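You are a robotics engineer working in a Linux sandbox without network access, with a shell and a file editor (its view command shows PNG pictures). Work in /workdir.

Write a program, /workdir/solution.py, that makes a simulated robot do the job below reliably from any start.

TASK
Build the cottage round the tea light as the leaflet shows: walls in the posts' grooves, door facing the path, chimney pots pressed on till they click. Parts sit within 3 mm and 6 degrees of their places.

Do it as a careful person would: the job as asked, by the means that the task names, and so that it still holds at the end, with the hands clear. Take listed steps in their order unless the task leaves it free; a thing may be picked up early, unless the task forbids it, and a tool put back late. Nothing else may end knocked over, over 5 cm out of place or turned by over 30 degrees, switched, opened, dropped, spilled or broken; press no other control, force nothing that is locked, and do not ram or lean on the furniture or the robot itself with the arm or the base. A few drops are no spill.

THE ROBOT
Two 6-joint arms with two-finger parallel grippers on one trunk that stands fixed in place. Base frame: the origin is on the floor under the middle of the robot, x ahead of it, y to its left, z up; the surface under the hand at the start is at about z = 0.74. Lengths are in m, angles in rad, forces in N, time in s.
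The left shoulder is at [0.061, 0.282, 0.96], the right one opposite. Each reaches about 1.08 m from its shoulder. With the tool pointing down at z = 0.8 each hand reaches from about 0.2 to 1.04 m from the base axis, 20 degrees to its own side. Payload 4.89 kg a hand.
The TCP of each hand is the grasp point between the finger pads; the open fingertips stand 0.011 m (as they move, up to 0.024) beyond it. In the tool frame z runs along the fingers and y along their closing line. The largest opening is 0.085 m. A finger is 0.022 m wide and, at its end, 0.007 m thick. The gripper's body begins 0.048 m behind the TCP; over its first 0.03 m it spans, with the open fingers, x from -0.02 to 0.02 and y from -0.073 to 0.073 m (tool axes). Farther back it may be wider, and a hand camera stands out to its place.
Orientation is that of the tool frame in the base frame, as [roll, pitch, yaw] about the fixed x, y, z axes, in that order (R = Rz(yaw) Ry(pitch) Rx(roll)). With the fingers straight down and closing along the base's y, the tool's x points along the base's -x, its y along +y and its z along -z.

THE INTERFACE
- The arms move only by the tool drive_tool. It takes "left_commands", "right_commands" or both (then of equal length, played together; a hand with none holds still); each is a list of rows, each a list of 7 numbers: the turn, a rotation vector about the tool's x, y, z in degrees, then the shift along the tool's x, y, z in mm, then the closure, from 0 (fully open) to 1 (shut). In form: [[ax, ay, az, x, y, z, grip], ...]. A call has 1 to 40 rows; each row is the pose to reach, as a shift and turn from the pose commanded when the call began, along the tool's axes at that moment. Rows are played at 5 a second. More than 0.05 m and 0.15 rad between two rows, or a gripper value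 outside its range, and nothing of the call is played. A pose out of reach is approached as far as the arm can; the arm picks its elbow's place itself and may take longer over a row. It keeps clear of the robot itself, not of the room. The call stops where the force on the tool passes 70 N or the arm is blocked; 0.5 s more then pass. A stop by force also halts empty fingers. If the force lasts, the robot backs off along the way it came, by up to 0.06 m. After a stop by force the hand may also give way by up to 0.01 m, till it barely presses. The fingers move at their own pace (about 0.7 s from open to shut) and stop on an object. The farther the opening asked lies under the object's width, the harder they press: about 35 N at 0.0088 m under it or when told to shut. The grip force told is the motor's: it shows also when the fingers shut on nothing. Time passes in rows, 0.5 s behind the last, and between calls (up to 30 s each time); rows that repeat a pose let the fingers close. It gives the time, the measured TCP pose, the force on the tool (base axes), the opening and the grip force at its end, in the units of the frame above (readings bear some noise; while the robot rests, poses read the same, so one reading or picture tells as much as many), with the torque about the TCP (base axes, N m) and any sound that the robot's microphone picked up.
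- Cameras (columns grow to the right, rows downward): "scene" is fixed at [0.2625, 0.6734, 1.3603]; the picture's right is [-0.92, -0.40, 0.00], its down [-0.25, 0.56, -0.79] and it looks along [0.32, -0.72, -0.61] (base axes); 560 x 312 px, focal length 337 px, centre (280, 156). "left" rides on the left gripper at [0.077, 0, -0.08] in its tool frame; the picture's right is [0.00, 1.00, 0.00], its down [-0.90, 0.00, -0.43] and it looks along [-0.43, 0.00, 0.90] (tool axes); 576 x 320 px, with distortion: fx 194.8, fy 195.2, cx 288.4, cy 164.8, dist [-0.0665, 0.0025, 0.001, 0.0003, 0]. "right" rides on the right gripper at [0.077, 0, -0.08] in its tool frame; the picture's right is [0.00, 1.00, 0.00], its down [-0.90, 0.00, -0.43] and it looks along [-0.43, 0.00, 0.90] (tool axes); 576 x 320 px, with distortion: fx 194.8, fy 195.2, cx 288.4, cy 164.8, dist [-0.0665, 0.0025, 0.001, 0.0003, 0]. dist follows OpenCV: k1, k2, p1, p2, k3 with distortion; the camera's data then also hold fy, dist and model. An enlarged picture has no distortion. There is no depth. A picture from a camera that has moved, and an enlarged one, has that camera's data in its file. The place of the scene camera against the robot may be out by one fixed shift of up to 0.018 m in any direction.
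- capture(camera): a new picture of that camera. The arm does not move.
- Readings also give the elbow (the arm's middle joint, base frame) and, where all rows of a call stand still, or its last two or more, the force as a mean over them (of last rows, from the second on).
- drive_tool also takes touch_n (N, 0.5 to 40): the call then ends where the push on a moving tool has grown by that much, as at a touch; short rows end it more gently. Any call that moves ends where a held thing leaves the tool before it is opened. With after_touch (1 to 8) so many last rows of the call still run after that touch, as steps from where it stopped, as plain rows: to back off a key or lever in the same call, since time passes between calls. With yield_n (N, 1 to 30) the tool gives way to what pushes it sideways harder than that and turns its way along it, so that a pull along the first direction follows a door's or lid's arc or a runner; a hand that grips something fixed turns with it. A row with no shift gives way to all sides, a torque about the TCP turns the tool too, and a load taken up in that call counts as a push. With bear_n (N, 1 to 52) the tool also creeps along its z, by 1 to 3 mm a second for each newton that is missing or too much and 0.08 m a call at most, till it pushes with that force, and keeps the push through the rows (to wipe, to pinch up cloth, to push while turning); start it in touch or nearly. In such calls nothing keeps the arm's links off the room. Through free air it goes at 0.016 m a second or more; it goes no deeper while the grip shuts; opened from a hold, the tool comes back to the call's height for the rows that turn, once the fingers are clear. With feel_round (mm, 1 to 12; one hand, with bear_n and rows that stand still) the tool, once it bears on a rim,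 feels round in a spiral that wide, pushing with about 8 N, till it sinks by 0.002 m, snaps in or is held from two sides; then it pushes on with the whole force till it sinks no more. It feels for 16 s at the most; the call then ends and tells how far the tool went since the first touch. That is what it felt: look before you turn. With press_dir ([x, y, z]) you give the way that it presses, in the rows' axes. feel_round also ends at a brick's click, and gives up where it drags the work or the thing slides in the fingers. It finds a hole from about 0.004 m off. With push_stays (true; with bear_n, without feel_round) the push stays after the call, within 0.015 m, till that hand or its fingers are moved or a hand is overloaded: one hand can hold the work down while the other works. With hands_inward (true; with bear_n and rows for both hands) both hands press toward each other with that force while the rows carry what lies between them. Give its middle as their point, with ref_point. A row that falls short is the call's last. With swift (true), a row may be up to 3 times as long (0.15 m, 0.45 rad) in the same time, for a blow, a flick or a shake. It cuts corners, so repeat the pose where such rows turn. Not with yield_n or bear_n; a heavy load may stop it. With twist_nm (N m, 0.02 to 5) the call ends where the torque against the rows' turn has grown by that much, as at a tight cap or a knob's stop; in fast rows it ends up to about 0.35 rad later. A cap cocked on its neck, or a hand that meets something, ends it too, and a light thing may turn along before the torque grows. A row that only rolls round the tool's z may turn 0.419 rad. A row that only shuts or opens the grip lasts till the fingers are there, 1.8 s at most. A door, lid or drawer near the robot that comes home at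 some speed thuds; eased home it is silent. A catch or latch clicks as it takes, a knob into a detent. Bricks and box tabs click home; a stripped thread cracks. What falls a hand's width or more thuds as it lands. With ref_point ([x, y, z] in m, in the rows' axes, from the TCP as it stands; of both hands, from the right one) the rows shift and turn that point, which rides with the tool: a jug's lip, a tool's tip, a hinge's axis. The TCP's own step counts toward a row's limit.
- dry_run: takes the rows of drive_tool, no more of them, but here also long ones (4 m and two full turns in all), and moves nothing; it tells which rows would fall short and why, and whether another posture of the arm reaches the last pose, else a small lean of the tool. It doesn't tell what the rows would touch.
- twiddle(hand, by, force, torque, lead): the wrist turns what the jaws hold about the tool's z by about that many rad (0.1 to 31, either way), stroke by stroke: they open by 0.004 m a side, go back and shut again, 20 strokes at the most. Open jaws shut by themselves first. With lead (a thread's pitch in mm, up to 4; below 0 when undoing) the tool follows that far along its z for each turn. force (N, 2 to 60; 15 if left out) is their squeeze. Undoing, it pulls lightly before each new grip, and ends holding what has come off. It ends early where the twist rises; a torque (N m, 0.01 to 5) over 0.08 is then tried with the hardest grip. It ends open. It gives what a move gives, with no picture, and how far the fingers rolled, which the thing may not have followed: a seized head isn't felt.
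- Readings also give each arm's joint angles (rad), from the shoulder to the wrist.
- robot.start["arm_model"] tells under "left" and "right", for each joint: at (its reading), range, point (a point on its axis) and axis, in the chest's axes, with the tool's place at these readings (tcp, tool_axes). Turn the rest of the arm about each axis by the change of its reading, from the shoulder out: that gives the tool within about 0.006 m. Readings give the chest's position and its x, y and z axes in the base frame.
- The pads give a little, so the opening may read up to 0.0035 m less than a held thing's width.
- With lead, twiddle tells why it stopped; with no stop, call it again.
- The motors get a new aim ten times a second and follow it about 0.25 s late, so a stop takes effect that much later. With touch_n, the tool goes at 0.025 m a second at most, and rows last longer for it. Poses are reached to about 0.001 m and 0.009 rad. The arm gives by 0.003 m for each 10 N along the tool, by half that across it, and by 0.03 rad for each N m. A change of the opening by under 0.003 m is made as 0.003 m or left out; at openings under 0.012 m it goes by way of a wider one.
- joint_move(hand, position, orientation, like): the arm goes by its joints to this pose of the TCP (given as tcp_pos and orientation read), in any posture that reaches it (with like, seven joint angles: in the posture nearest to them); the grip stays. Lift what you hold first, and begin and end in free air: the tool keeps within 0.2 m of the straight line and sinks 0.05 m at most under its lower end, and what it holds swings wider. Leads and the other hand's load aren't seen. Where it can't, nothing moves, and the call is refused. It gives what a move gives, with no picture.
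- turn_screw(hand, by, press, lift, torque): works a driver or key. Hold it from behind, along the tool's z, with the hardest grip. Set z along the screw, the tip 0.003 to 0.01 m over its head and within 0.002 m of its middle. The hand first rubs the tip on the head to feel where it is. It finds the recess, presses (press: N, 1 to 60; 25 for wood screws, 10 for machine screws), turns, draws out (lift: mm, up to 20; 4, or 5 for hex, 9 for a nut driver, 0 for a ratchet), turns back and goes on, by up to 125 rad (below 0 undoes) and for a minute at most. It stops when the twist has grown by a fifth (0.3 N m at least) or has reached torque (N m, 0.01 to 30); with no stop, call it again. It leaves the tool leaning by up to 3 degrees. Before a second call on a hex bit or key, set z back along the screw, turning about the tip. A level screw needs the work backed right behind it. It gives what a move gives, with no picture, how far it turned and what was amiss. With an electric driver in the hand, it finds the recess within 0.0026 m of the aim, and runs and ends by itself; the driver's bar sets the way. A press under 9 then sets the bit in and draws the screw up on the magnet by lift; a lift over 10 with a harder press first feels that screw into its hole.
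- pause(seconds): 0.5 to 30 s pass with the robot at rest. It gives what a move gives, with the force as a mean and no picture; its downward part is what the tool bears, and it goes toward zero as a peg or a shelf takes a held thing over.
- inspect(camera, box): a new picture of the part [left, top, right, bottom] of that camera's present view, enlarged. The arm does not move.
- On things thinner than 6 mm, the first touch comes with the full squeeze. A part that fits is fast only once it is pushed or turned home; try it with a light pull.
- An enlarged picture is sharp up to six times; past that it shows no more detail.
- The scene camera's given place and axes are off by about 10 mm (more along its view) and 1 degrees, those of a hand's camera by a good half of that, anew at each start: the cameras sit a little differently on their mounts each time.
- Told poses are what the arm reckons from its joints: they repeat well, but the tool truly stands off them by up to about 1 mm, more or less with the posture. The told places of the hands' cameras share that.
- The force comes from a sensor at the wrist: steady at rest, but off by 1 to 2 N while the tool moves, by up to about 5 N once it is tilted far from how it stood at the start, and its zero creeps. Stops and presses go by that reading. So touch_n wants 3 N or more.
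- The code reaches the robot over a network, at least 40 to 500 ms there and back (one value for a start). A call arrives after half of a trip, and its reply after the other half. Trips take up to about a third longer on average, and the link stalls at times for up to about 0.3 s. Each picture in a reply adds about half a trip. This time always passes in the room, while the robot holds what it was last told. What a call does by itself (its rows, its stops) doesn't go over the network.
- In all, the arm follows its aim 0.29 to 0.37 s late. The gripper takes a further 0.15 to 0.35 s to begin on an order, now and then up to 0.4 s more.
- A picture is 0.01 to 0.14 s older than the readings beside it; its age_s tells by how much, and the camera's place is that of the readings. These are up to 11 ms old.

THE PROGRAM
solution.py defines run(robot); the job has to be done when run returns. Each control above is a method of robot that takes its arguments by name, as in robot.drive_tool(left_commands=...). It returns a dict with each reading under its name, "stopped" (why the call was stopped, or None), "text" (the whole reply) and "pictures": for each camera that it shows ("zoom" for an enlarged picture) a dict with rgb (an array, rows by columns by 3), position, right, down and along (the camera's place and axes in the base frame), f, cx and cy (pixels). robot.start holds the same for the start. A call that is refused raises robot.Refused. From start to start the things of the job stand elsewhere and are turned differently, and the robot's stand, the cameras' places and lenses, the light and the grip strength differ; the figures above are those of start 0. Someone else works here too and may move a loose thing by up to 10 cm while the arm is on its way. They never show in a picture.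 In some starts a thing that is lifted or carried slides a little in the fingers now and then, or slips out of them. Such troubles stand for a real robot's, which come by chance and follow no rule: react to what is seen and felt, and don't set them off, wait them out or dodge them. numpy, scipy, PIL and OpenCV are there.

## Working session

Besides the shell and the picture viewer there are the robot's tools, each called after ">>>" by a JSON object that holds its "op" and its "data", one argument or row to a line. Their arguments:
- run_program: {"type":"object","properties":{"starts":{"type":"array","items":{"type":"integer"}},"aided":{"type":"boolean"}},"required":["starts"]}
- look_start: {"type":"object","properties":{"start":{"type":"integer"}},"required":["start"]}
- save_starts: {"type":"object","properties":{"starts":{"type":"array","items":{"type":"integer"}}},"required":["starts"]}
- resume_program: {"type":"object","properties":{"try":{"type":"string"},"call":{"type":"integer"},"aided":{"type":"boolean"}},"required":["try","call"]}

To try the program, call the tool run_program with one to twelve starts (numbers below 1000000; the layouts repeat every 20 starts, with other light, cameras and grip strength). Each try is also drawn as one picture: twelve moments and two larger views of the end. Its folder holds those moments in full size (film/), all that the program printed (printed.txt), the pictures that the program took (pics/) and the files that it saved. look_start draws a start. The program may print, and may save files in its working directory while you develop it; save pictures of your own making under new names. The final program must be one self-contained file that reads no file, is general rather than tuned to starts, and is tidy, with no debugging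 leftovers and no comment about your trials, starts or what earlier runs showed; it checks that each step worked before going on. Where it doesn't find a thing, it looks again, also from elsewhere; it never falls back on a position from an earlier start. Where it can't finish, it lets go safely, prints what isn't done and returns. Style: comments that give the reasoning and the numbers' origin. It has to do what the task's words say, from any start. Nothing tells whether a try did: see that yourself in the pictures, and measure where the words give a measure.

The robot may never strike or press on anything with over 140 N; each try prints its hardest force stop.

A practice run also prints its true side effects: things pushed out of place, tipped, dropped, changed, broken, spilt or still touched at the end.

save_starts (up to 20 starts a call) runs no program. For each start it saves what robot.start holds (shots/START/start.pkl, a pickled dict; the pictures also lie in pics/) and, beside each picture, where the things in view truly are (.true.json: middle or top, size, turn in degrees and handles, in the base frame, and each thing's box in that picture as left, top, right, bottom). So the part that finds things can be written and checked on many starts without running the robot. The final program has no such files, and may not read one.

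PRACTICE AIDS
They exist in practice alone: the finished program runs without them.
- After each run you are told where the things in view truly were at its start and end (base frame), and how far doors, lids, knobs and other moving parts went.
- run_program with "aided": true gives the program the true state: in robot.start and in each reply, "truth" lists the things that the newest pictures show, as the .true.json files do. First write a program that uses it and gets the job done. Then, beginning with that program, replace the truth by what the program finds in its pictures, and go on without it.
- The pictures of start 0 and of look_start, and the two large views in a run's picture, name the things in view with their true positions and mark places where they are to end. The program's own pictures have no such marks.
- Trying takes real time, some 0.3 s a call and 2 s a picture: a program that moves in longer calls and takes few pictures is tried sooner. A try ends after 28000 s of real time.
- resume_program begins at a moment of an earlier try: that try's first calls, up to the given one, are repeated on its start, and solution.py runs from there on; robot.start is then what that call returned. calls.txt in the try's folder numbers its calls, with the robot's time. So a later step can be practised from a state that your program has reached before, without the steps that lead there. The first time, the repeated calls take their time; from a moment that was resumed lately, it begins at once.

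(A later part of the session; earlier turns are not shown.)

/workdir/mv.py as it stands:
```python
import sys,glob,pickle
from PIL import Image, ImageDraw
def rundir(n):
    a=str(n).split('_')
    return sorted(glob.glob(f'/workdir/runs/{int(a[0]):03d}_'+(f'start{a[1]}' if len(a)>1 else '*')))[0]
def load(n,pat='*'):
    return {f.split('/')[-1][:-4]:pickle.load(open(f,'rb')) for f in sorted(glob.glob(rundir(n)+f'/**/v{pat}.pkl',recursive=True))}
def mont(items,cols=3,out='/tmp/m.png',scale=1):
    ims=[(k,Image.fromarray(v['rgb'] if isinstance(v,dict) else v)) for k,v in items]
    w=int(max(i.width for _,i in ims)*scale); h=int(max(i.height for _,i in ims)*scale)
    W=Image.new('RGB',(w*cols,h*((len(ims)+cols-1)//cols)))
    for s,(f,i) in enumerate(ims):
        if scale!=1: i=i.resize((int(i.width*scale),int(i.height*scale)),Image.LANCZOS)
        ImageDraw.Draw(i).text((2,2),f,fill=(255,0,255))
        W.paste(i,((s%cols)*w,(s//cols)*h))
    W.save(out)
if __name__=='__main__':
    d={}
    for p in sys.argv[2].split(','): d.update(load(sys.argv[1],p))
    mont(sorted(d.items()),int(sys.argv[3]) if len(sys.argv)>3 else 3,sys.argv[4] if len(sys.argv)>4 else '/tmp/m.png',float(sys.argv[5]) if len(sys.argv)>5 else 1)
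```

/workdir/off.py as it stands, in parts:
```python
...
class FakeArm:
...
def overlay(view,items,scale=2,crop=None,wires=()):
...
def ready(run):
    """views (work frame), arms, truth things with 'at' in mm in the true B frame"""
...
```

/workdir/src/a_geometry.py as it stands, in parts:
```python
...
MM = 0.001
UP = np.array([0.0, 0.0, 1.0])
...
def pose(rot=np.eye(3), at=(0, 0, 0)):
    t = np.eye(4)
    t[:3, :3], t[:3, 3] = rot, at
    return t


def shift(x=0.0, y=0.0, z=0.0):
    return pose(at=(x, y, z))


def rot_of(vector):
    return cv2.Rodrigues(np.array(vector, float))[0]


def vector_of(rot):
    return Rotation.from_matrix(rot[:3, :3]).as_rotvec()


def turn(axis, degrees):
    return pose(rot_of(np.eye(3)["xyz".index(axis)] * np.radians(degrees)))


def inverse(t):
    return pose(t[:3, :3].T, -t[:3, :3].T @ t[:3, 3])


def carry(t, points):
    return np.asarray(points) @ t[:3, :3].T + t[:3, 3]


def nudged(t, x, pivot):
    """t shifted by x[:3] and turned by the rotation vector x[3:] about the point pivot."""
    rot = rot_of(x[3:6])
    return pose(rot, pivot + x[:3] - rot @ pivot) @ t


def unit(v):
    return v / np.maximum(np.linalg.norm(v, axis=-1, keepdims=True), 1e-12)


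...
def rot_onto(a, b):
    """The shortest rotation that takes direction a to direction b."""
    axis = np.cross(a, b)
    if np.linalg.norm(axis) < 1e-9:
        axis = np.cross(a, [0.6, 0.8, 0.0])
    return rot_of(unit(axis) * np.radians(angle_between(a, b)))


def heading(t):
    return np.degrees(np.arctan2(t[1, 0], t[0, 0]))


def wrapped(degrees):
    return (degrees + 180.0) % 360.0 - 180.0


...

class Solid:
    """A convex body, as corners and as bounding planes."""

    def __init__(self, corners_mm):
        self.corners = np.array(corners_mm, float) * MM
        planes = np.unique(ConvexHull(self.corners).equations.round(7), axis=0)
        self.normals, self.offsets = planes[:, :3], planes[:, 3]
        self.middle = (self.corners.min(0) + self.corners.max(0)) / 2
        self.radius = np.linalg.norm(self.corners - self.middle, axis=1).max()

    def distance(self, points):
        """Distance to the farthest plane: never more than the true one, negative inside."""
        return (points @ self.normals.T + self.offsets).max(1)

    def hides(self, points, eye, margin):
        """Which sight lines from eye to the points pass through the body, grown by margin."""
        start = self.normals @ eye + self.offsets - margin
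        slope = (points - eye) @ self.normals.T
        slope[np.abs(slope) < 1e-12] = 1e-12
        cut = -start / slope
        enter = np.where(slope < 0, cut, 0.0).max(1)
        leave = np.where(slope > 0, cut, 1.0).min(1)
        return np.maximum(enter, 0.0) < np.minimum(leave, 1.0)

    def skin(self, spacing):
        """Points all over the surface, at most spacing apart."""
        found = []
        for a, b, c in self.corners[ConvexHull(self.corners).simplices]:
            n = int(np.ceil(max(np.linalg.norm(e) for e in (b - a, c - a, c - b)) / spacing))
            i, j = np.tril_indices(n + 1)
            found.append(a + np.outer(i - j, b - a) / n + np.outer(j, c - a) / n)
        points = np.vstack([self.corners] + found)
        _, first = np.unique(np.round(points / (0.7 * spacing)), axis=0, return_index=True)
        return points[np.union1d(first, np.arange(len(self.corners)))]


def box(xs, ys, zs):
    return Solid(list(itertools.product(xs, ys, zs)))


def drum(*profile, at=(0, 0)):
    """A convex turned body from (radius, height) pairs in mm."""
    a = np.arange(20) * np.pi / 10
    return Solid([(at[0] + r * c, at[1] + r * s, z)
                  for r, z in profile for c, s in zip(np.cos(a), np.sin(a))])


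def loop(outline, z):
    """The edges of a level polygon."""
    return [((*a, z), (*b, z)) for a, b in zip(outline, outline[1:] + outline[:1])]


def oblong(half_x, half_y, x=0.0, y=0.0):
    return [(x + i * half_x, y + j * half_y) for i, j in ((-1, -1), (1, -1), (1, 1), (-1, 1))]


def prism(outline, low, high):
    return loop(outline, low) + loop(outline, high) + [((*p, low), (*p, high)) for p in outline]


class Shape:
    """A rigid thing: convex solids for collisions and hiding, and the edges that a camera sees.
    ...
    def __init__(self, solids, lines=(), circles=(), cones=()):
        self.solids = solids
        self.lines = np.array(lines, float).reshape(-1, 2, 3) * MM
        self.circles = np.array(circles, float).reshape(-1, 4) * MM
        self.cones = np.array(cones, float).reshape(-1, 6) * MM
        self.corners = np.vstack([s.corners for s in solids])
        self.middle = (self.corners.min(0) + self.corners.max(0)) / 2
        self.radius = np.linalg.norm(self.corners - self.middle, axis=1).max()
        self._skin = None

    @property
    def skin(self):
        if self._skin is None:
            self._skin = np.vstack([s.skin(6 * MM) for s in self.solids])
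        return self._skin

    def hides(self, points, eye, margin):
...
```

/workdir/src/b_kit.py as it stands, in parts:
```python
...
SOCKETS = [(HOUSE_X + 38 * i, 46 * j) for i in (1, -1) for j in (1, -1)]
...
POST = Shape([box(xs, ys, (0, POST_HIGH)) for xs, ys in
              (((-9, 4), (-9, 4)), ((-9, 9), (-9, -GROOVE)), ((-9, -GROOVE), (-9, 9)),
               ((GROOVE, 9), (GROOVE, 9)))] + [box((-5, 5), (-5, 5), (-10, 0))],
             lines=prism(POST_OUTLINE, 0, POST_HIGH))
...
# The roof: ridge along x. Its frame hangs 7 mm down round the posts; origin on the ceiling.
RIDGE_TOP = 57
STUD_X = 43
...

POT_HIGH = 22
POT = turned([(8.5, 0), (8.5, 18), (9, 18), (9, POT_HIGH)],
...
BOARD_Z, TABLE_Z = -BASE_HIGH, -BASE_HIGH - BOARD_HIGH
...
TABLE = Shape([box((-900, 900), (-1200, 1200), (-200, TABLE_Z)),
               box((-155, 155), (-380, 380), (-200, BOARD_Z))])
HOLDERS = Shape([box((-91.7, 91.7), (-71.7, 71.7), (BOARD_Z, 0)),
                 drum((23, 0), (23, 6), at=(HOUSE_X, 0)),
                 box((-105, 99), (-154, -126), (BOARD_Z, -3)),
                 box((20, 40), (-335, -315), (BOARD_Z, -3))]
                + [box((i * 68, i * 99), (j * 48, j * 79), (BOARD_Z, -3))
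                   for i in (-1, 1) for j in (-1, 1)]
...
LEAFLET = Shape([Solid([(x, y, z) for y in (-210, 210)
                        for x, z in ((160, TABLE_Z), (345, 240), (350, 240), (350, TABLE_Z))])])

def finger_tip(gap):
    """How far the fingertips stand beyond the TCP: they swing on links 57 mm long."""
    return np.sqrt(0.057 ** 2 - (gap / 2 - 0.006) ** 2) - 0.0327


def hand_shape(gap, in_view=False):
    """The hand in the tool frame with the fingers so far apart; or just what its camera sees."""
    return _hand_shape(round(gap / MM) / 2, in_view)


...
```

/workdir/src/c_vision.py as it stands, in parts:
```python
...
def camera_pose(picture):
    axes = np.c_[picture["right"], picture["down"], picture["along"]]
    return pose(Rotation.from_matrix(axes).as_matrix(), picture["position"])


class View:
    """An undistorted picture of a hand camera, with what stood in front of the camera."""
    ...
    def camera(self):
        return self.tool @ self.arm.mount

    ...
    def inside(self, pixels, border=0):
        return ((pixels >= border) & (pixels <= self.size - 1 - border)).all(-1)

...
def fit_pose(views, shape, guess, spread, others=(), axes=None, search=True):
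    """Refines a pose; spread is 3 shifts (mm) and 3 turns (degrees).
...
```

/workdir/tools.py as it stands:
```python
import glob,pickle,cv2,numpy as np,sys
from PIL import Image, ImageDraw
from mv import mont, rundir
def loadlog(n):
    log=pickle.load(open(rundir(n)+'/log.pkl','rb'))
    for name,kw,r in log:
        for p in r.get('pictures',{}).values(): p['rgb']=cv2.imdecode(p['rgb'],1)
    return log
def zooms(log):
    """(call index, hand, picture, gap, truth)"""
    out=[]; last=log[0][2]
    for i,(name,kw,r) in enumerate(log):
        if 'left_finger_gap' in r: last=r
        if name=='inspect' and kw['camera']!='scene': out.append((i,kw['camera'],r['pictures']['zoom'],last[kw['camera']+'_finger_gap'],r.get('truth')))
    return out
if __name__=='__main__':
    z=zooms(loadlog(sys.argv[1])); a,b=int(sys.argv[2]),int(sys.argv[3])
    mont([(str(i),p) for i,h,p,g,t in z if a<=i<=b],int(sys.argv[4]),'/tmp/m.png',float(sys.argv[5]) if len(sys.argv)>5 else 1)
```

View /tmp/m.png

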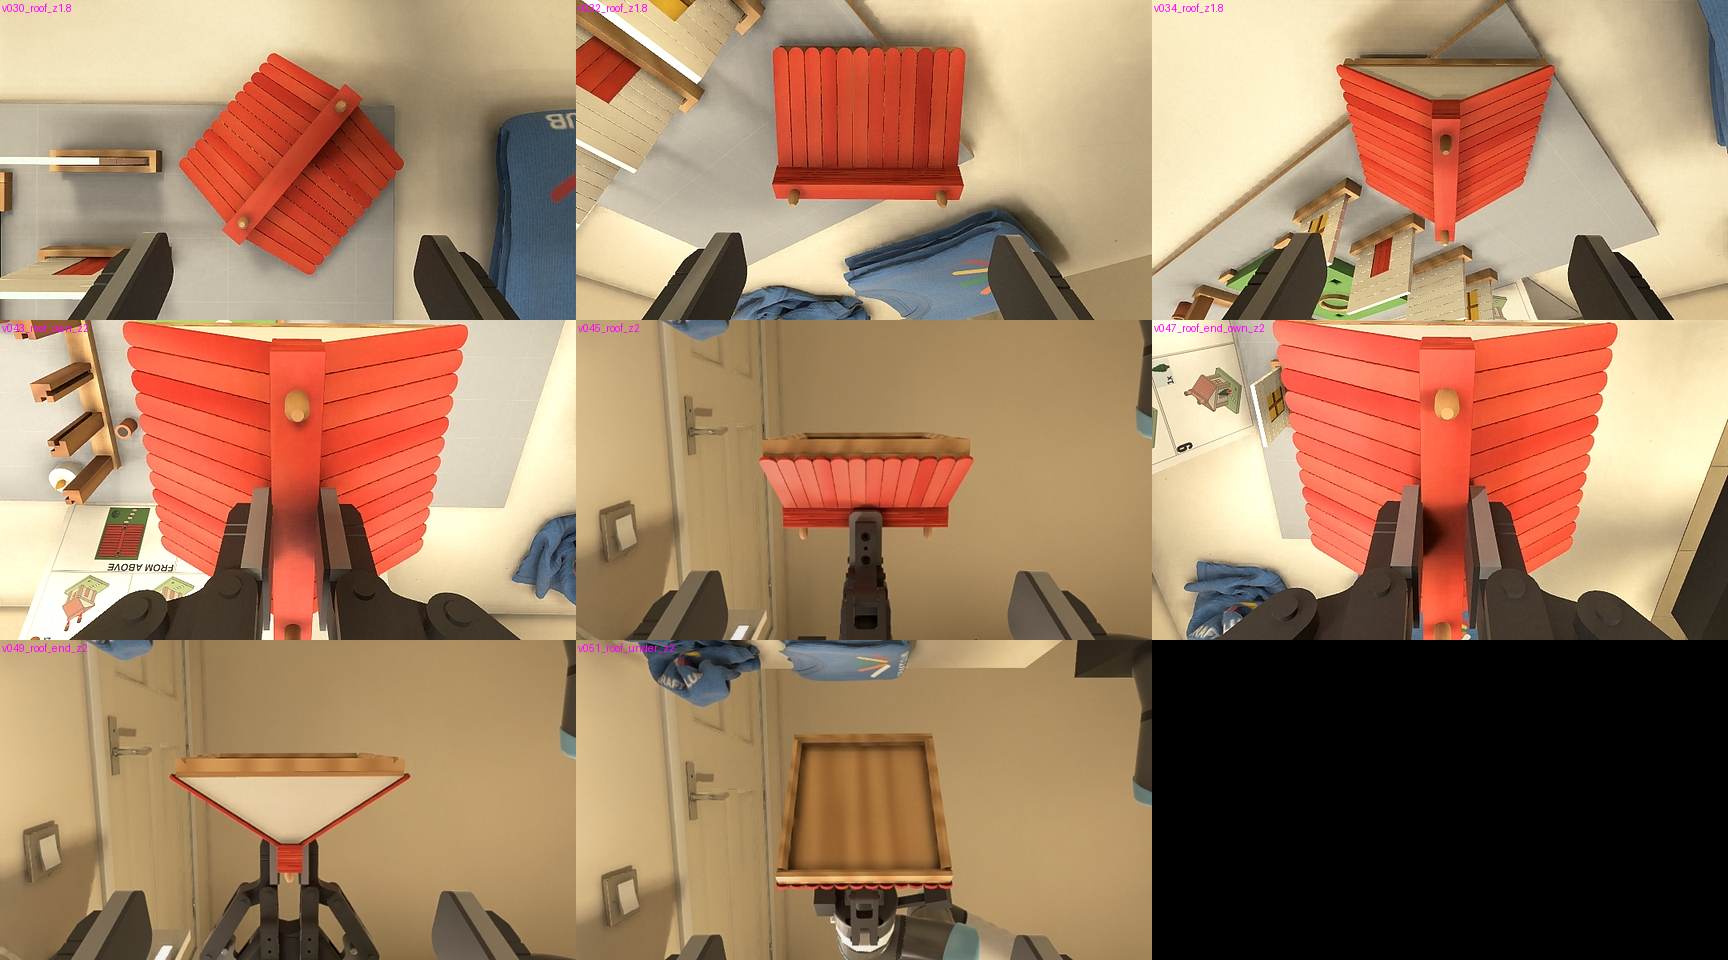

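```bash
cd /workdir && cat > t4.py <<'EOF'
from off import *
I=np.eye(4)
s0=pickle.load(open('shots/0/start.pkl','rb')); A=FakeArm(s0,'right'); A.mount=pickle.load(open('mount_s0_right.pkl','rb'))
d=load(4); vs=[View(d[k],A,0.085) for k in d if 'roof_z' in k]
T=shift(0.511,0.309,0.758)@turn('z',140)
def part(L=(),C=(),K=()): return Shape([box((-52,52),(-55,55),(-6,0)),Solid([(x,s*y,z) for x in(-52,52) for s in(-1,1) for y,z in((58,0),(5,37))]),box((-56,56),(-6,6),(40,53))],lines=L,circles=C,cones=K)
r=fit_pose(vs,part(loop(oblong(57,7),57)),T,[3,3,4,1,1,2]); print('ridge',r.x[:3]*1000,np.degrees(r.x[3:]),r.support); T=r.pose; print('ridge top z',carry(T,[0,0,.057]))
def one(name,sh,spread):
    r=fit_pose(vs,sh,T,spread); print(name,(r.x[:3]*1000).round(1),np.degrees(r.x[3:]).round(1),(r.error[:3]*1000).round(1),round(r.support,2),r.count)
for s in(-1,1):
    one(f'ridge side {s}',part([((-56,s*7,57),(56,s*7,57))]),[0,.7,.7,0,0,0]); one(f'ridge end {s}',part([((s*57,-7,57),(s*57,7,57))]),[1,0,.3,0,0,0])
    one(f'ridge foot {s}',part([((-50,s*7,43),(50,s*7,43))]),[0,0,1.5,0,0,0])
    one(f'stud {s}',part(K=[(s*43,0,3,57,3,63)]),[1,1,0,0,0,0])
    for x in(-1,1): one(f'gable {x} {s}',part([((x*55,s*9,41.7),(x*55,s*58,8.7))]),[1.5,0,2,0,0,0])
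    one(f'frame end {s}',part([((s*53.5,-55,-5),(s*53.5,55,-5))]),[0,0,2,0,0,0])
A2=FakeArm(s0,'right'); A2.mount=A.mount
d=load(5); ims=[]
for k in('v049_roof_end_z2','v045_roof_z2','v051_roof_under_z2'):
    im=cv2.resize(d[k]['rgb'][90:280,150:430],None,fx=3,fy=3,interpolation=cv2.INTER_CUBIC); ims.append((k,im))
ims+=[('',overlay(v,[(ROOF,T)],3,(840,570))) for v in vs]
mont(ims,2,'/tmp/m.png',1)
EOF
python3 t4.py
```

```text
ridge [-0.112  0.04  -5.937] [ 0.51  -0.334  0.214] 0.6380562745739525
ridge top z [0.511 0.309 0.809]
ridge side -1 [0.  0.2 0.1] [0. 0. 0.] [0.  0.1 0.2] 0.66 98
ridge end -1 [0.3 0.  0. ] [0. 0. 0.] [0.3 0.  0.3] 0.49 12
ridge foot -1 [0.  0.  2.7] [0. 0. 0.] [0.  0.  1.2] 0.32 59
stud -1 [-0.8  0.3  0. ] [0. 0. 0.] [0.3 0.3 0. ] 0.77 12
gable -1 -1 [2.1 0.  2.5] [0. 0. 0.] [0.2 0.  0.3] 0.9 35
gable 1 -1 [2.5 0.  2.7] [0. 0. 0.] [0.1 0.  0.2] 0.9 35
frame end -1 [0. 0. 0.] [0. 0. 0.] [0. 0. 2.] 0.0 0
ridge side 1 [ 0.  -0.1  0. ] [0. 0. 0.] [0.  0.1 0.2] 0.65 98
ridge end 1 [-0.1  0.  -0.1] [0. 0. 0.] [0.2 0.  0.2] 0.74 12
ridge foot 1 [0.  0.  0.1] [0. 0. 0.] [0.  0.  0.2] 0.58 89
stud 1 [1.  0.1 0. ] [0. 0. 0.] [0.3 0.2 0. ] 0.63 12
gable -1 1 [-0.5  0.  -0.6] [0. 0. 0.] [0.2 0.  0.3] 0.65 51
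gable 1 1 [3.3 0.  2.3] [0. 0. 0.] [0.1 0.  0.2] 0.75 53
frame end 1 [ 0.   0.  -1.8] [0. 0. 0.] [0.  0.  0.2] 0.83 32
```

View /tmp/m.png

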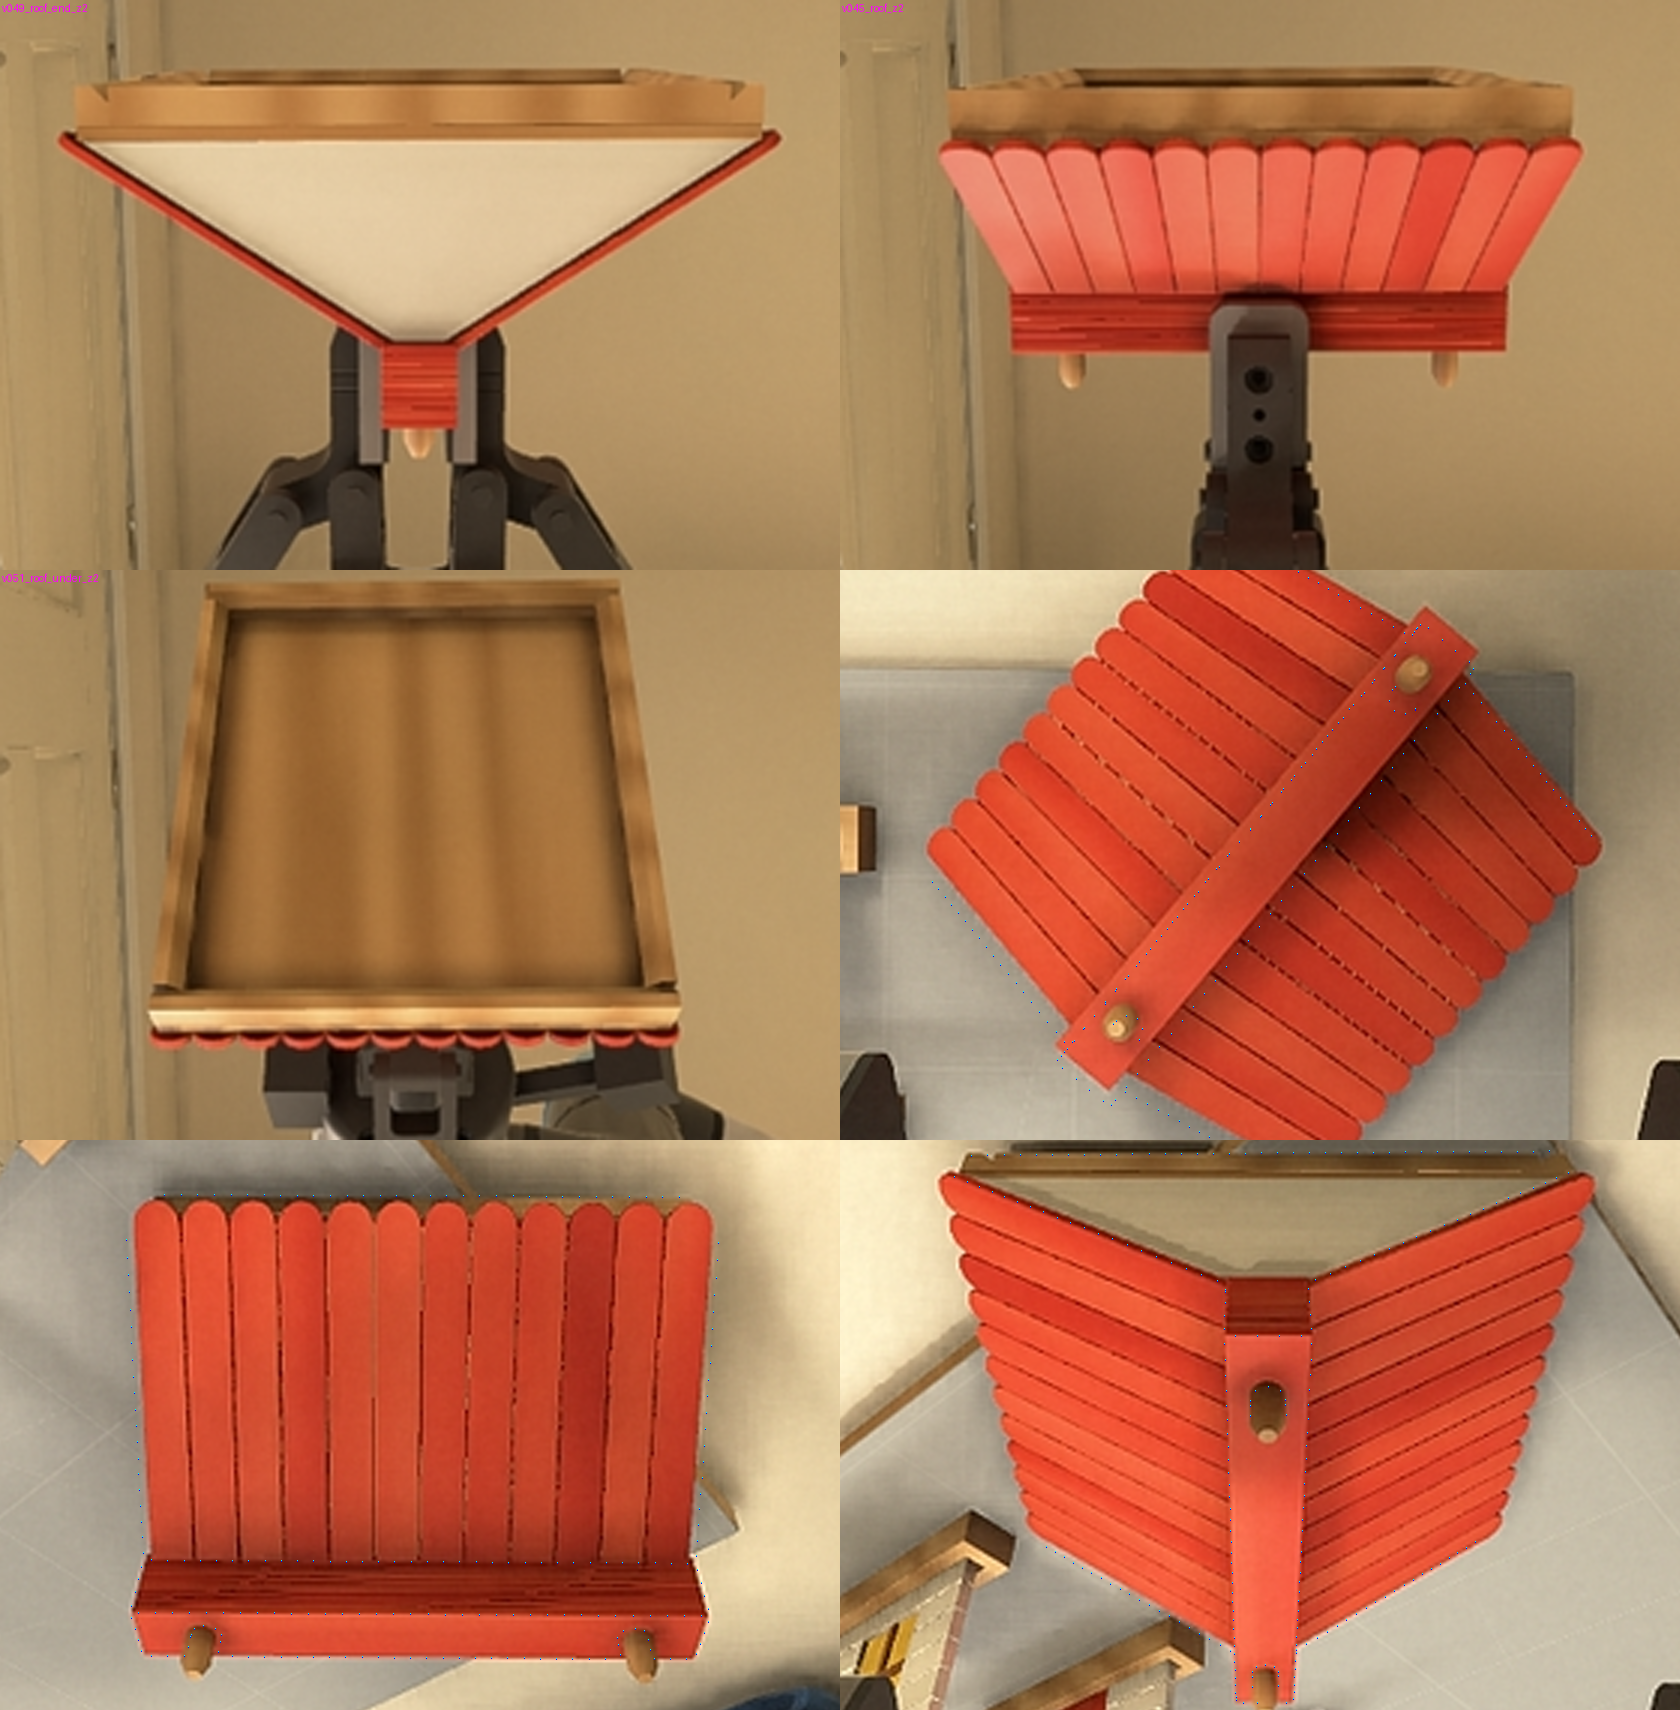

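```bash
cd /workdir && python3 - <<'EOF'
p='src/b_kit.py'; s=open(p).read()
a=s.index('RIDGE_TOP = 57'); b=s.index('POT_HIGH = 22')
s=s[:a]+'''RIDGE_FOOT, RIDGE_TOP = 40, 55
STUD_X = 43
ROOF = Shape([box((-53.5, 53.5), (-61.5, 61.5), (-7, 3)),
              Solid([(x, s * y, z) for x in (-56.5, 56.5) for s in (-1, 1)
                     for y, z in ((64.5, 2.5), (63.5, 1), (7, RIDGE_FOOT))]),
              box((-57, 57), (-7, 7), (RIDGE_FOOT - 1, RIDGE_TOP))]
             + [drum((3, RIDGE_TOP), (3, 62), (1.3, 66), at=(x, 0)) for x in (-STUD_X, STUD_X)],
             lines=prism(oblong(57, 7), RIDGE_FOOT, RIDGE_TOP) + loop(oblong(53.5, 61.5), -7)
             + [((x, s * 7, RIDGE_FOOT), (x, s * 61, 4.8)) for x in (-56.5, 56.5) for s in (-1, 1)],
             circles=[(x, 0, 3, RIDGE_TOP) for x in (-STUD_X, STUD_X)],
             cones=[(x, 0, 3, RIDGE_TOP, 3, 62) for x in (-STUD_X, STUD_X)])

'''+s[b:]
s=s.replace('''

def finger_tip(gap):''','''# Past the board's ends lie other people's things: tall ones at the back, low ones at the front.
NEIGHBOURS = Shape([box((0, 400), (-1200, -465), (TABLE_Z, 90)),
                    box((150, 400), (-1200, -540), (TABLE_Z, 250)),
                    box((-170, 0), (-1200, -505), (TABLE_Z, -10)),
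                    box((-160, 80), (440, 700), (TABLE_Z, 20)),
                    box((80, 400), (400, 700), (TABLE_Z, 50))])


def finger_tip(gap):''')
open(p,'w').write(s)

p='src/a_geometry.py'; s=open(p).read()
a=s.index('class Solid:'); b=s.index('    def hides(self, points, eye, margin):\n        """Which')
s=s[:a]+'''class Solid:
    """A convex body, as corners, bounding planes and the directions of its edges."""

    def __init__(self, corners_mm):
        self.corners = np.array(corners_mm, float) * MM
        hull = ConvexHull(self.corners)
        planes = np.unique(hull.equations.round(7), axis=0)
        self.normals, self.offsets = planes[:, :3], planes[:, 3]
        creases = np.cross(hull.equations[:, None, :3], hull.equations[hull.neighbors, :3])
        creases = unit(creases[np.linalg.norm(creases, axis=2) > 1e-3])
        self.edges = np.unique((creases * np.sign(creases @ [3.1, 1.7, 1])[:, None]).round(3), axis=0)
        self.middle = (self.corners.min(0) + self.corners.max(0)) / 2
        self.radius = np.linalg.norm(self.corners - self.middle, axis=1).max()

    def distance(self, points):
        """Distance to the farthest plane: never more than the true one, negative inside."""
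        return (points @ self.normals.T + self.offsets).max(1)

    def gap(self, other, t, enough):
        """The widest slab that fits between this body and the other one, which stands at t."""
        corners, rot = carry(t, other.corners), t[:3, :3]
        found = ((corners @ self.normals.T).min(0) + self.offsets).max()
        if found < enough:
            crossed = np.cross(self.edges[:, None], other.edges @ rot.T).reshape(-1, 3)
            axes = np.vstack([other.normals @ rot.T, unit(crossed[crossed.any(1)])])
            mine, theirs = self.corners @ axes.T, corners @ axes.T
            found = max(found, (mine.min(0) - theirs.max(0)).max(), (theirs.min(0) - mine.max(0)).max())
        return found

'''+s[b:]
s=s.replace('''        self._skin = None

    @property
    def skin(self):
        if self._skin is None:
            self._skin = np.vstack([s.skin(6 * MM) for s in self.solids])
        return self._skin
''','''        self.middles = np.array([s.middle for s in solids])
        self.radii = np.array([s.radius for s in solids])

    def clearance(self, t, things, enough):
        """The least gap, up to enough, between this shape at t and the (shape, pose) things."""
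        for other, at in things:
            here = inverse(at) @ t
            if np.linalg.norm(carry(here, self.middle) - other.middle) > self.radius + other.radius + enough:
                continue
            middles = carry(here, self.middles)
            for solid in other.solids:
                for i in np.flatnonzero(solid.distance(middles) - self.radii < enough):
                    enough = min(enough, solid.gap(self.solids[i], here, enough))
        return enough
''')
open(p,'w').write(s)
EOF
cat > src/d_arm.py <<'EOF'


# ---------------------------------------------------------------- an arm

DOWN = pose(np.diag([-1.0, 1.0, -1.0]))  # fingers down, the camera on the robot's side
WIDEST = 0.085
LINK_RADIUS = 0.06  # of the wrist's housings and the forearm


def lifted(t, height):
    return shift(z=height) @ t


def blend(a, b, extra_turn, step, turn_step):
    """Poses from a (left out) to b: lean and yaw change evenly, the yaw by extra_turn more."""
    leans = [vector_of(rot_onto(-UP, t[:3, 2])) for t in (a, b)]
    yaws = [heading(pose(rot_of(-lean)) @ t @ DOWN) for lean, t in zip(leans, (a, b))]
    swing = wrapped(yaws[1] - yaws[0]) + extra_turn
    turning = abs(swing) + np.degrees(np.linalg.norm(leans[1] - leans[0]))
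    count = max(1, int(np.ceil(max(np.linalg.norm(b[:3, 3] - a[:3, 3]) / step, turning / turn_step))))
    return [pose(rot_of(leans[0] + k * (leans[1] - leans[0])), a[:3, 3] + k * (b[:3, 3] - a[:3, 3]))
            @ turn("z", yaws[0] + k * swing) @ DOWN for k in np.arange(1, count + 1) / count]


class Arm:
    """One arm with its hand and camera. All poses that it takes and gives are in the work frame.

    Each arm errs in its own way, so each has its own idea of where that frame lies.
    """

    def __init__(self, robot, side):
        self.robot, self.side = robot, side
        self.sign = 1 if side == "left" else -1
        self.frame = np.eye(4)  # takes the robot's base frame to the work frame
        self.note(robot.start)
        self.commanded = self.reckoned
        self.closure = 0.0
        self.lens = robot.start["pictures"][side]
        self.told_mount = self.mount = inverse(self.reckoned) @ camera_pose(self.lens)
        self.grey = np.ones(3)
        self.held = None

        model = robot.start["arm_model"][side]
        point, axis = np.array(model["point"]), np.array(model["axis"])
        chest = pose(np.transpose(robot.start["chest axes"]), robot.start["chest position"])
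        self.shoulder = chest @ pose(at=point[0])
        self.upper = np.linalg.norm(np.cross(point[3] - point[1], axis[1]))
        self.fore = np.linalg.norm(np.cross(point[4] - point[3], axis[1]))
        self.inward = (point[5] - point[0]) @ axis[1]
        self.knuckle = abs((point[6] - point[5]) @ axis[5])
        self.length = abs((model["tcp"] - point[5]) @ axis[6])

    def note(self, reply):
        self.reply = reply
        rot = Rotation.from_euler("xyz", reply[self.side + "_orientation"]).as_matrix()
        self.reckoned = pose(rot, reply[self.side + "_tcp_pos"])
        self.gap = reply[self.side + "_finger_gap"]

    @property
    def tool(self):
        return self.frame @ self.reckoned

    @property
    def aim(self):
        return self.frame @ self.commanded

    @property
    def force(self):
        return self.frame[:3, :3] @ self.reply[self.side + "_wrist_force"]

    def posture(self, t):
        """(elbow's bend, wrist's roll, points along the arm) for the tool at t; None out of reach.

        The limits keep some way off the stretched elbow, the roll's stops at 175 degrees and the
        wrist's dead point, where the tool lies along the elbow's axis.
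        """
        shoulder = self.frame @ self.shoulder
        x, y, z, tcp = (inverse(shoulder) @ t)[:3].T
        wrist = tcp - self.length * z
        radius = max(np.hypot(wrist[0], wrist[1]), 0.2)
        azimuth = np.arctan2(wrist[1], wrist[0]) - np.arcsin(self.inward / radius)
        out = np.array([np.cos(azimuth), np.sin(azimuth), 0.0])
        across = np.array([-out[1], out[0], 0.0])
        onward = unit((z @ out) * UP - z[2] * out)
        knuckle = wrist - self.knuckle * onward
        far, high = knuckle @ out, knuckle[2]
        cosine = (far ** 2 + high ** 2 - self.upper ** 2 - self.fore ** 2) / (2 * self.upper * self.fore)
        bend = np.arccos(np.clip(cosine, -1, 1))
        roll = np.degrees(np.arctan2(y @ onward, -x @ onward))
        if not 0.28 < bend < 2.7 or abs(roll) > 168 or abs(z @ across) > 0.9 or radius < 0.25:
            return None
        rise = np.arctan2(high, far) + np.arctan2(self.fore * np.sin(bend), self.upper + self.fore * cosine)
        elbow = self.upper * (np.cos(rise) * out + np.sin(rise) * UP)
        outer = knuckle - self.inward * across
        points = [wrist, (wrist + knuckle) / 2, knuckle, (knuckle + outer) / 2]
        return bend, roll, carry(shoulder, np.vstack([points, np.linspace(outer, elbow, 7)]))

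    def within_reach(self, t, pivot):
        """t, leant towards the shoulder about pivot as far as it takes to reach it with ease."""
        axis = unit(np.cross(pivot - (self.frame @ self.shoulder)[:3, 3], UP))
        for lean in range(0, 46, 5):
            leant = nudged(t, np.r_[0, 0, 0, axis * np.radians(lean)], pivot)
            posture = self.posture(leant)
            if posture and posture[0] > 0.45:
                return leant
        return None

    def drive(self, path, whole=False, **options):
        """Plays the poses as rows; returns why the robot stopped, or None.

        The motors' aim moves in steps of 1 mm along the tool's axes. With whole, the rows are
        rounded to them, so that a straight push does not start with a stray step sideways.
        """
        while len(path):
            back, rows = inverse(self.aim), []
            for t in path[:40]:
                step = back @ t
                swing, travel = np.degrees(vector_of(step)), step[:3, 3] / MM
                if rows and np.linalg.norm(swing) > 150:
                    break
                rows.append(np.r_[swing, travel.round() if whole else travel, self.closure])
            reply = self.robot.drive_tool(**{self.side + "_commands": np.array(rows).tolist()}, **options)
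            self.note(reply)
            if reply["stopped"]:
                self.commanded = self.reckoned
                return reply["stopped"]
            self.commanded = self.commanded @ pose(rot_of(np.radians(rows[-1][:3])), rows[-1][3:6] * MM)
            path = path[len(rows):]
        return None

    def slide(self, travel, step, **options):
        """Moves straight by the vector travel, in rows of that length."""
        count = max(1, round(np.linalg.norm(travel) / step))
        return self.drive([pose(at=travel * k / count) @ self.aim for k in range(1, count + 1)],
                          whole=True, **options)

    def set_gap(self, gap):
        self.closure = float(np.clip(1 - gap / WIDEST, 0, 1))
        self.drive([self.aim])

    def settle(self, target, point):
        """Brings the point, given in the tool frame, as near as can be to where target has it.

        The aim moves in steps of 1 mm and 0.5 degrees, but the readings are ten times finer. A
        step of tilt swings a far point by part of a millimetre, and so serves as a vernier.
        """
        for _ in range(5):
            miss = inverse(self.tool) @ target
            wanted, level = np.degrees(vector_of(miss)), self.tool[:2, :3]
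            best = []
            for about_x, about_y, along_z in itertools.product((0, -1, 1), repeat=3):
                swing = (np.round(wanted * 2) + (about_x, about_y, 0)) / 2
                rot = rot_of(np.radians(swing))
                needed = (carry(miss, point) - rot @ point) / MM
                options = np.round(needed) + [(i, 0, along_z) for i in (0, -1, 1)]
                for travel in options:
                    cost = (np.sum((level @ (travel - needed)) ** 2) + 0.02 * np.sum((travel - needed) ** 2)
                            + 0.15 * np.sum((swing - wanted) ** 2))
                    moves = swing.any() or travel.any()
                    best.append((cost + 0.03 * moves, moves, pose(rot, travel * MM)))
            _, moves, step = min(best, key=lambda option: option[0])
            if not moves:
                break
            stopped = self.drive(blend(self.aim, self.aim @ step, 0, 0.01, 3) + [self.aim @ step])
            if stopped:
                return stopped
        return None

    def look(self, points, margin=8 * MM):
        """An enlarged picture that takes in the points, with a margin round them."""
        lens = self.lens
        seen = carry(inverse(self.tool @ self.mount), np.atleast_2d(points))
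        flat = seen[:, :2] / np.maximum(seen[:, 2:], 0.02)
        rim = margin / np.median(seen[:, 2])
        corners = np.clip([flat.min(0) - rim, flat.max(0) + rim], -1.8, 1.8)
        corners *= 1 + lens.get("dist", [0])[0] * (corners ** 2).sum(1, keepdims=True) * 0.8
        corners = corners * lens["f"] + (lens["cx"], lens["cy"])
        full = np.array(lens["rgb"].shape[1::-1])
        size = full * np.clip(((corners[1] - corners[0]) / full).max(), 1 / 6, 1)
        low = np.clip(corners.mean(0) - size / 2, 0, full - size)
        reply = self.robot.inspect(camera=self.side, box=[int(round(v)) for v in (*low, *(low + size))])
        return View(reply["pictures"]["zoom"], self, self.gap)
EOF
cat > t4.py <<'EOF'
from off import *
I=np.eye(4)
ims=[]
for run,k in(('9_70',0),('9_70',6),('9_46',5),('9_157',-1)):
    views,arms,truth=ready(run); ims.append((run,overlay(views[k],[],1.5,wires=[(Shape([box((0,400),(-700,-465),(TABLE_Z,90)),box((150,400),(-900,-540),(TABLE_Z,250)),box((-170,0),(-700,-505),(TABLE_Z,-10))]+NEIGHBOURS.solids[3:]),I)])))
mont(ims,2,'/tmp/m.png',1)
log=loadlog('9_70')
class R: start=log[0][2]
for side in('left','right'):
    A=Arm(R,side); print(A.upper,A.fore,A.inward,A.knuckle,A.length,{k:v for k,v in A.lens.items() if k!='rgb'})
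    for n,kw,r in log[1:60:9]:
        if side+'_tcp_pos' in r:
            A.note(r); p=A.posture(A.tool); print(p and (round(p[0],3),round(np.radians(p[1]),3),p[2][-1]),r[side+'_joint angles'],r[side+'_elbow'])
print([ (n,list(r.keys())) for n,kw,r in log if n=='inspect'][0])
h=hand_shape(0.03); t0=time.time()
for i in range(100): c=h.clearance(shift(0.064,0.046,0.075)@DOWN,[(TABLE,I),(HOLDERS,I),(LEAFLET,I),(NEIGHBOURS,I)]+[(POST,shift(x*MM,y*MM)) for x,y in SOCKETS],0.012)
print(c,(time.time()-t0)*10,'ms')
EOF
python3 t4.py
```

```text
0.42504022397563884 0.3920016207556403 -0.13401507999999998 0.09999780999999996 0.24207162000000002 {'position': array([0.529, 0.204, 1.094]), 'right': array([-0.   ,  1.   ,  0.001]), 'down': array([ 0.902, -0.   ,  0.432]), 'along': array([ 0.432,  0.001, -0.902]), 'f': 194.8, 'cx': 288.4, 'cy': 164.8, 'fy': 195.2, 'dist': array([-0.067,  0.003,  0.001,  0.   ,  0.   ]), 'model': 'radial', 'age_s': 0.036}
(np.float64(1.919), np.float64(0.549), array([-0.041,  0.359,  1.368])) [-0.546, -0.279, 0.0, 1.918, 1.641, 1.567, -0.548] [-0.0371, 0.3531, 1.3682]
(np.float64(1.917), np.float64(0.546), array([-0.04 ,  0.36 ,  1.368])) [-0.545, -0.278, 0.0, 1.916, 1.641, 1.571, -0.546] [-0.0361, 0.3539, 1.369]
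(np.float64(1.917), np.float64(0.546), array([-0.04 ,  0.36 ,  1.368])) [-0.545, -0.279, 0.0, 1.916, 1.641, 1.571, -0.546] [-0.0361, 0.3531, 1.3688]
(np.float64(1.66), np.float64(-0.445), array([0.254, 0.318, 1.324])) [0.483, 0.543, 0.0, 1.662, 2.595, 1.77, 0.445] [0.2509, 0.3121, 1.3239]
0.4250088477447222 0.3920346222560069 0.13401012 0.10003291999999997 0.24204498000000002 {'position': array([ 0.449, -0.191,  1.172]), 'right': array([-0.001,  1.   ,  0.001]), 'down': array([0.903, 0.001, 0.429]), 'along': array([ 0.429,  0.002, -0.903]), 'f': 194.8, 'cx': 288.4, 'cy': 164.8, 'fy': 195.2, 'dist': array([-0.067,  0.003,  0.001,  0.   ,  0.   ]), 'model': 'radial', 'age_s': 0.052}
(np.float64(1.669), np.float64(0.192), array([ 0.072, -0.417,  1.385])) [0.194, 0.031, 0.0, 1.669, 1.698, 1.569, 0.194] [0.0709, -0.4112, 1.3849]
(np.float64(0.714), np.float64(0.357), array([ 0.377, -0.294,  1.213])) [0.379, 0.932, 0.0, 0.714, 1.318, 1.443, 0.358] [0.374, -0.2871, 1.213]
None [0.33, 1.321, 0.0, 0.038, 1.361, 1.571, 0.33] [0.4472, -0.2801, 1.0652]
(np.float64(1.969), np.float64(-0.679), array([-0.052, -0.33 ,  1.36 ])) [-0.679, -0.346, 0.0, 1.969, 1.623, 1.571, -0.681] [-0.048, -0.3239, 1.3602]
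('inspect', ['stopped', 'text', '0.67 times; it has an f, cx and cy of its own', 'truth', 'pictures'])
0.006 0.6358885765075684 ms
```

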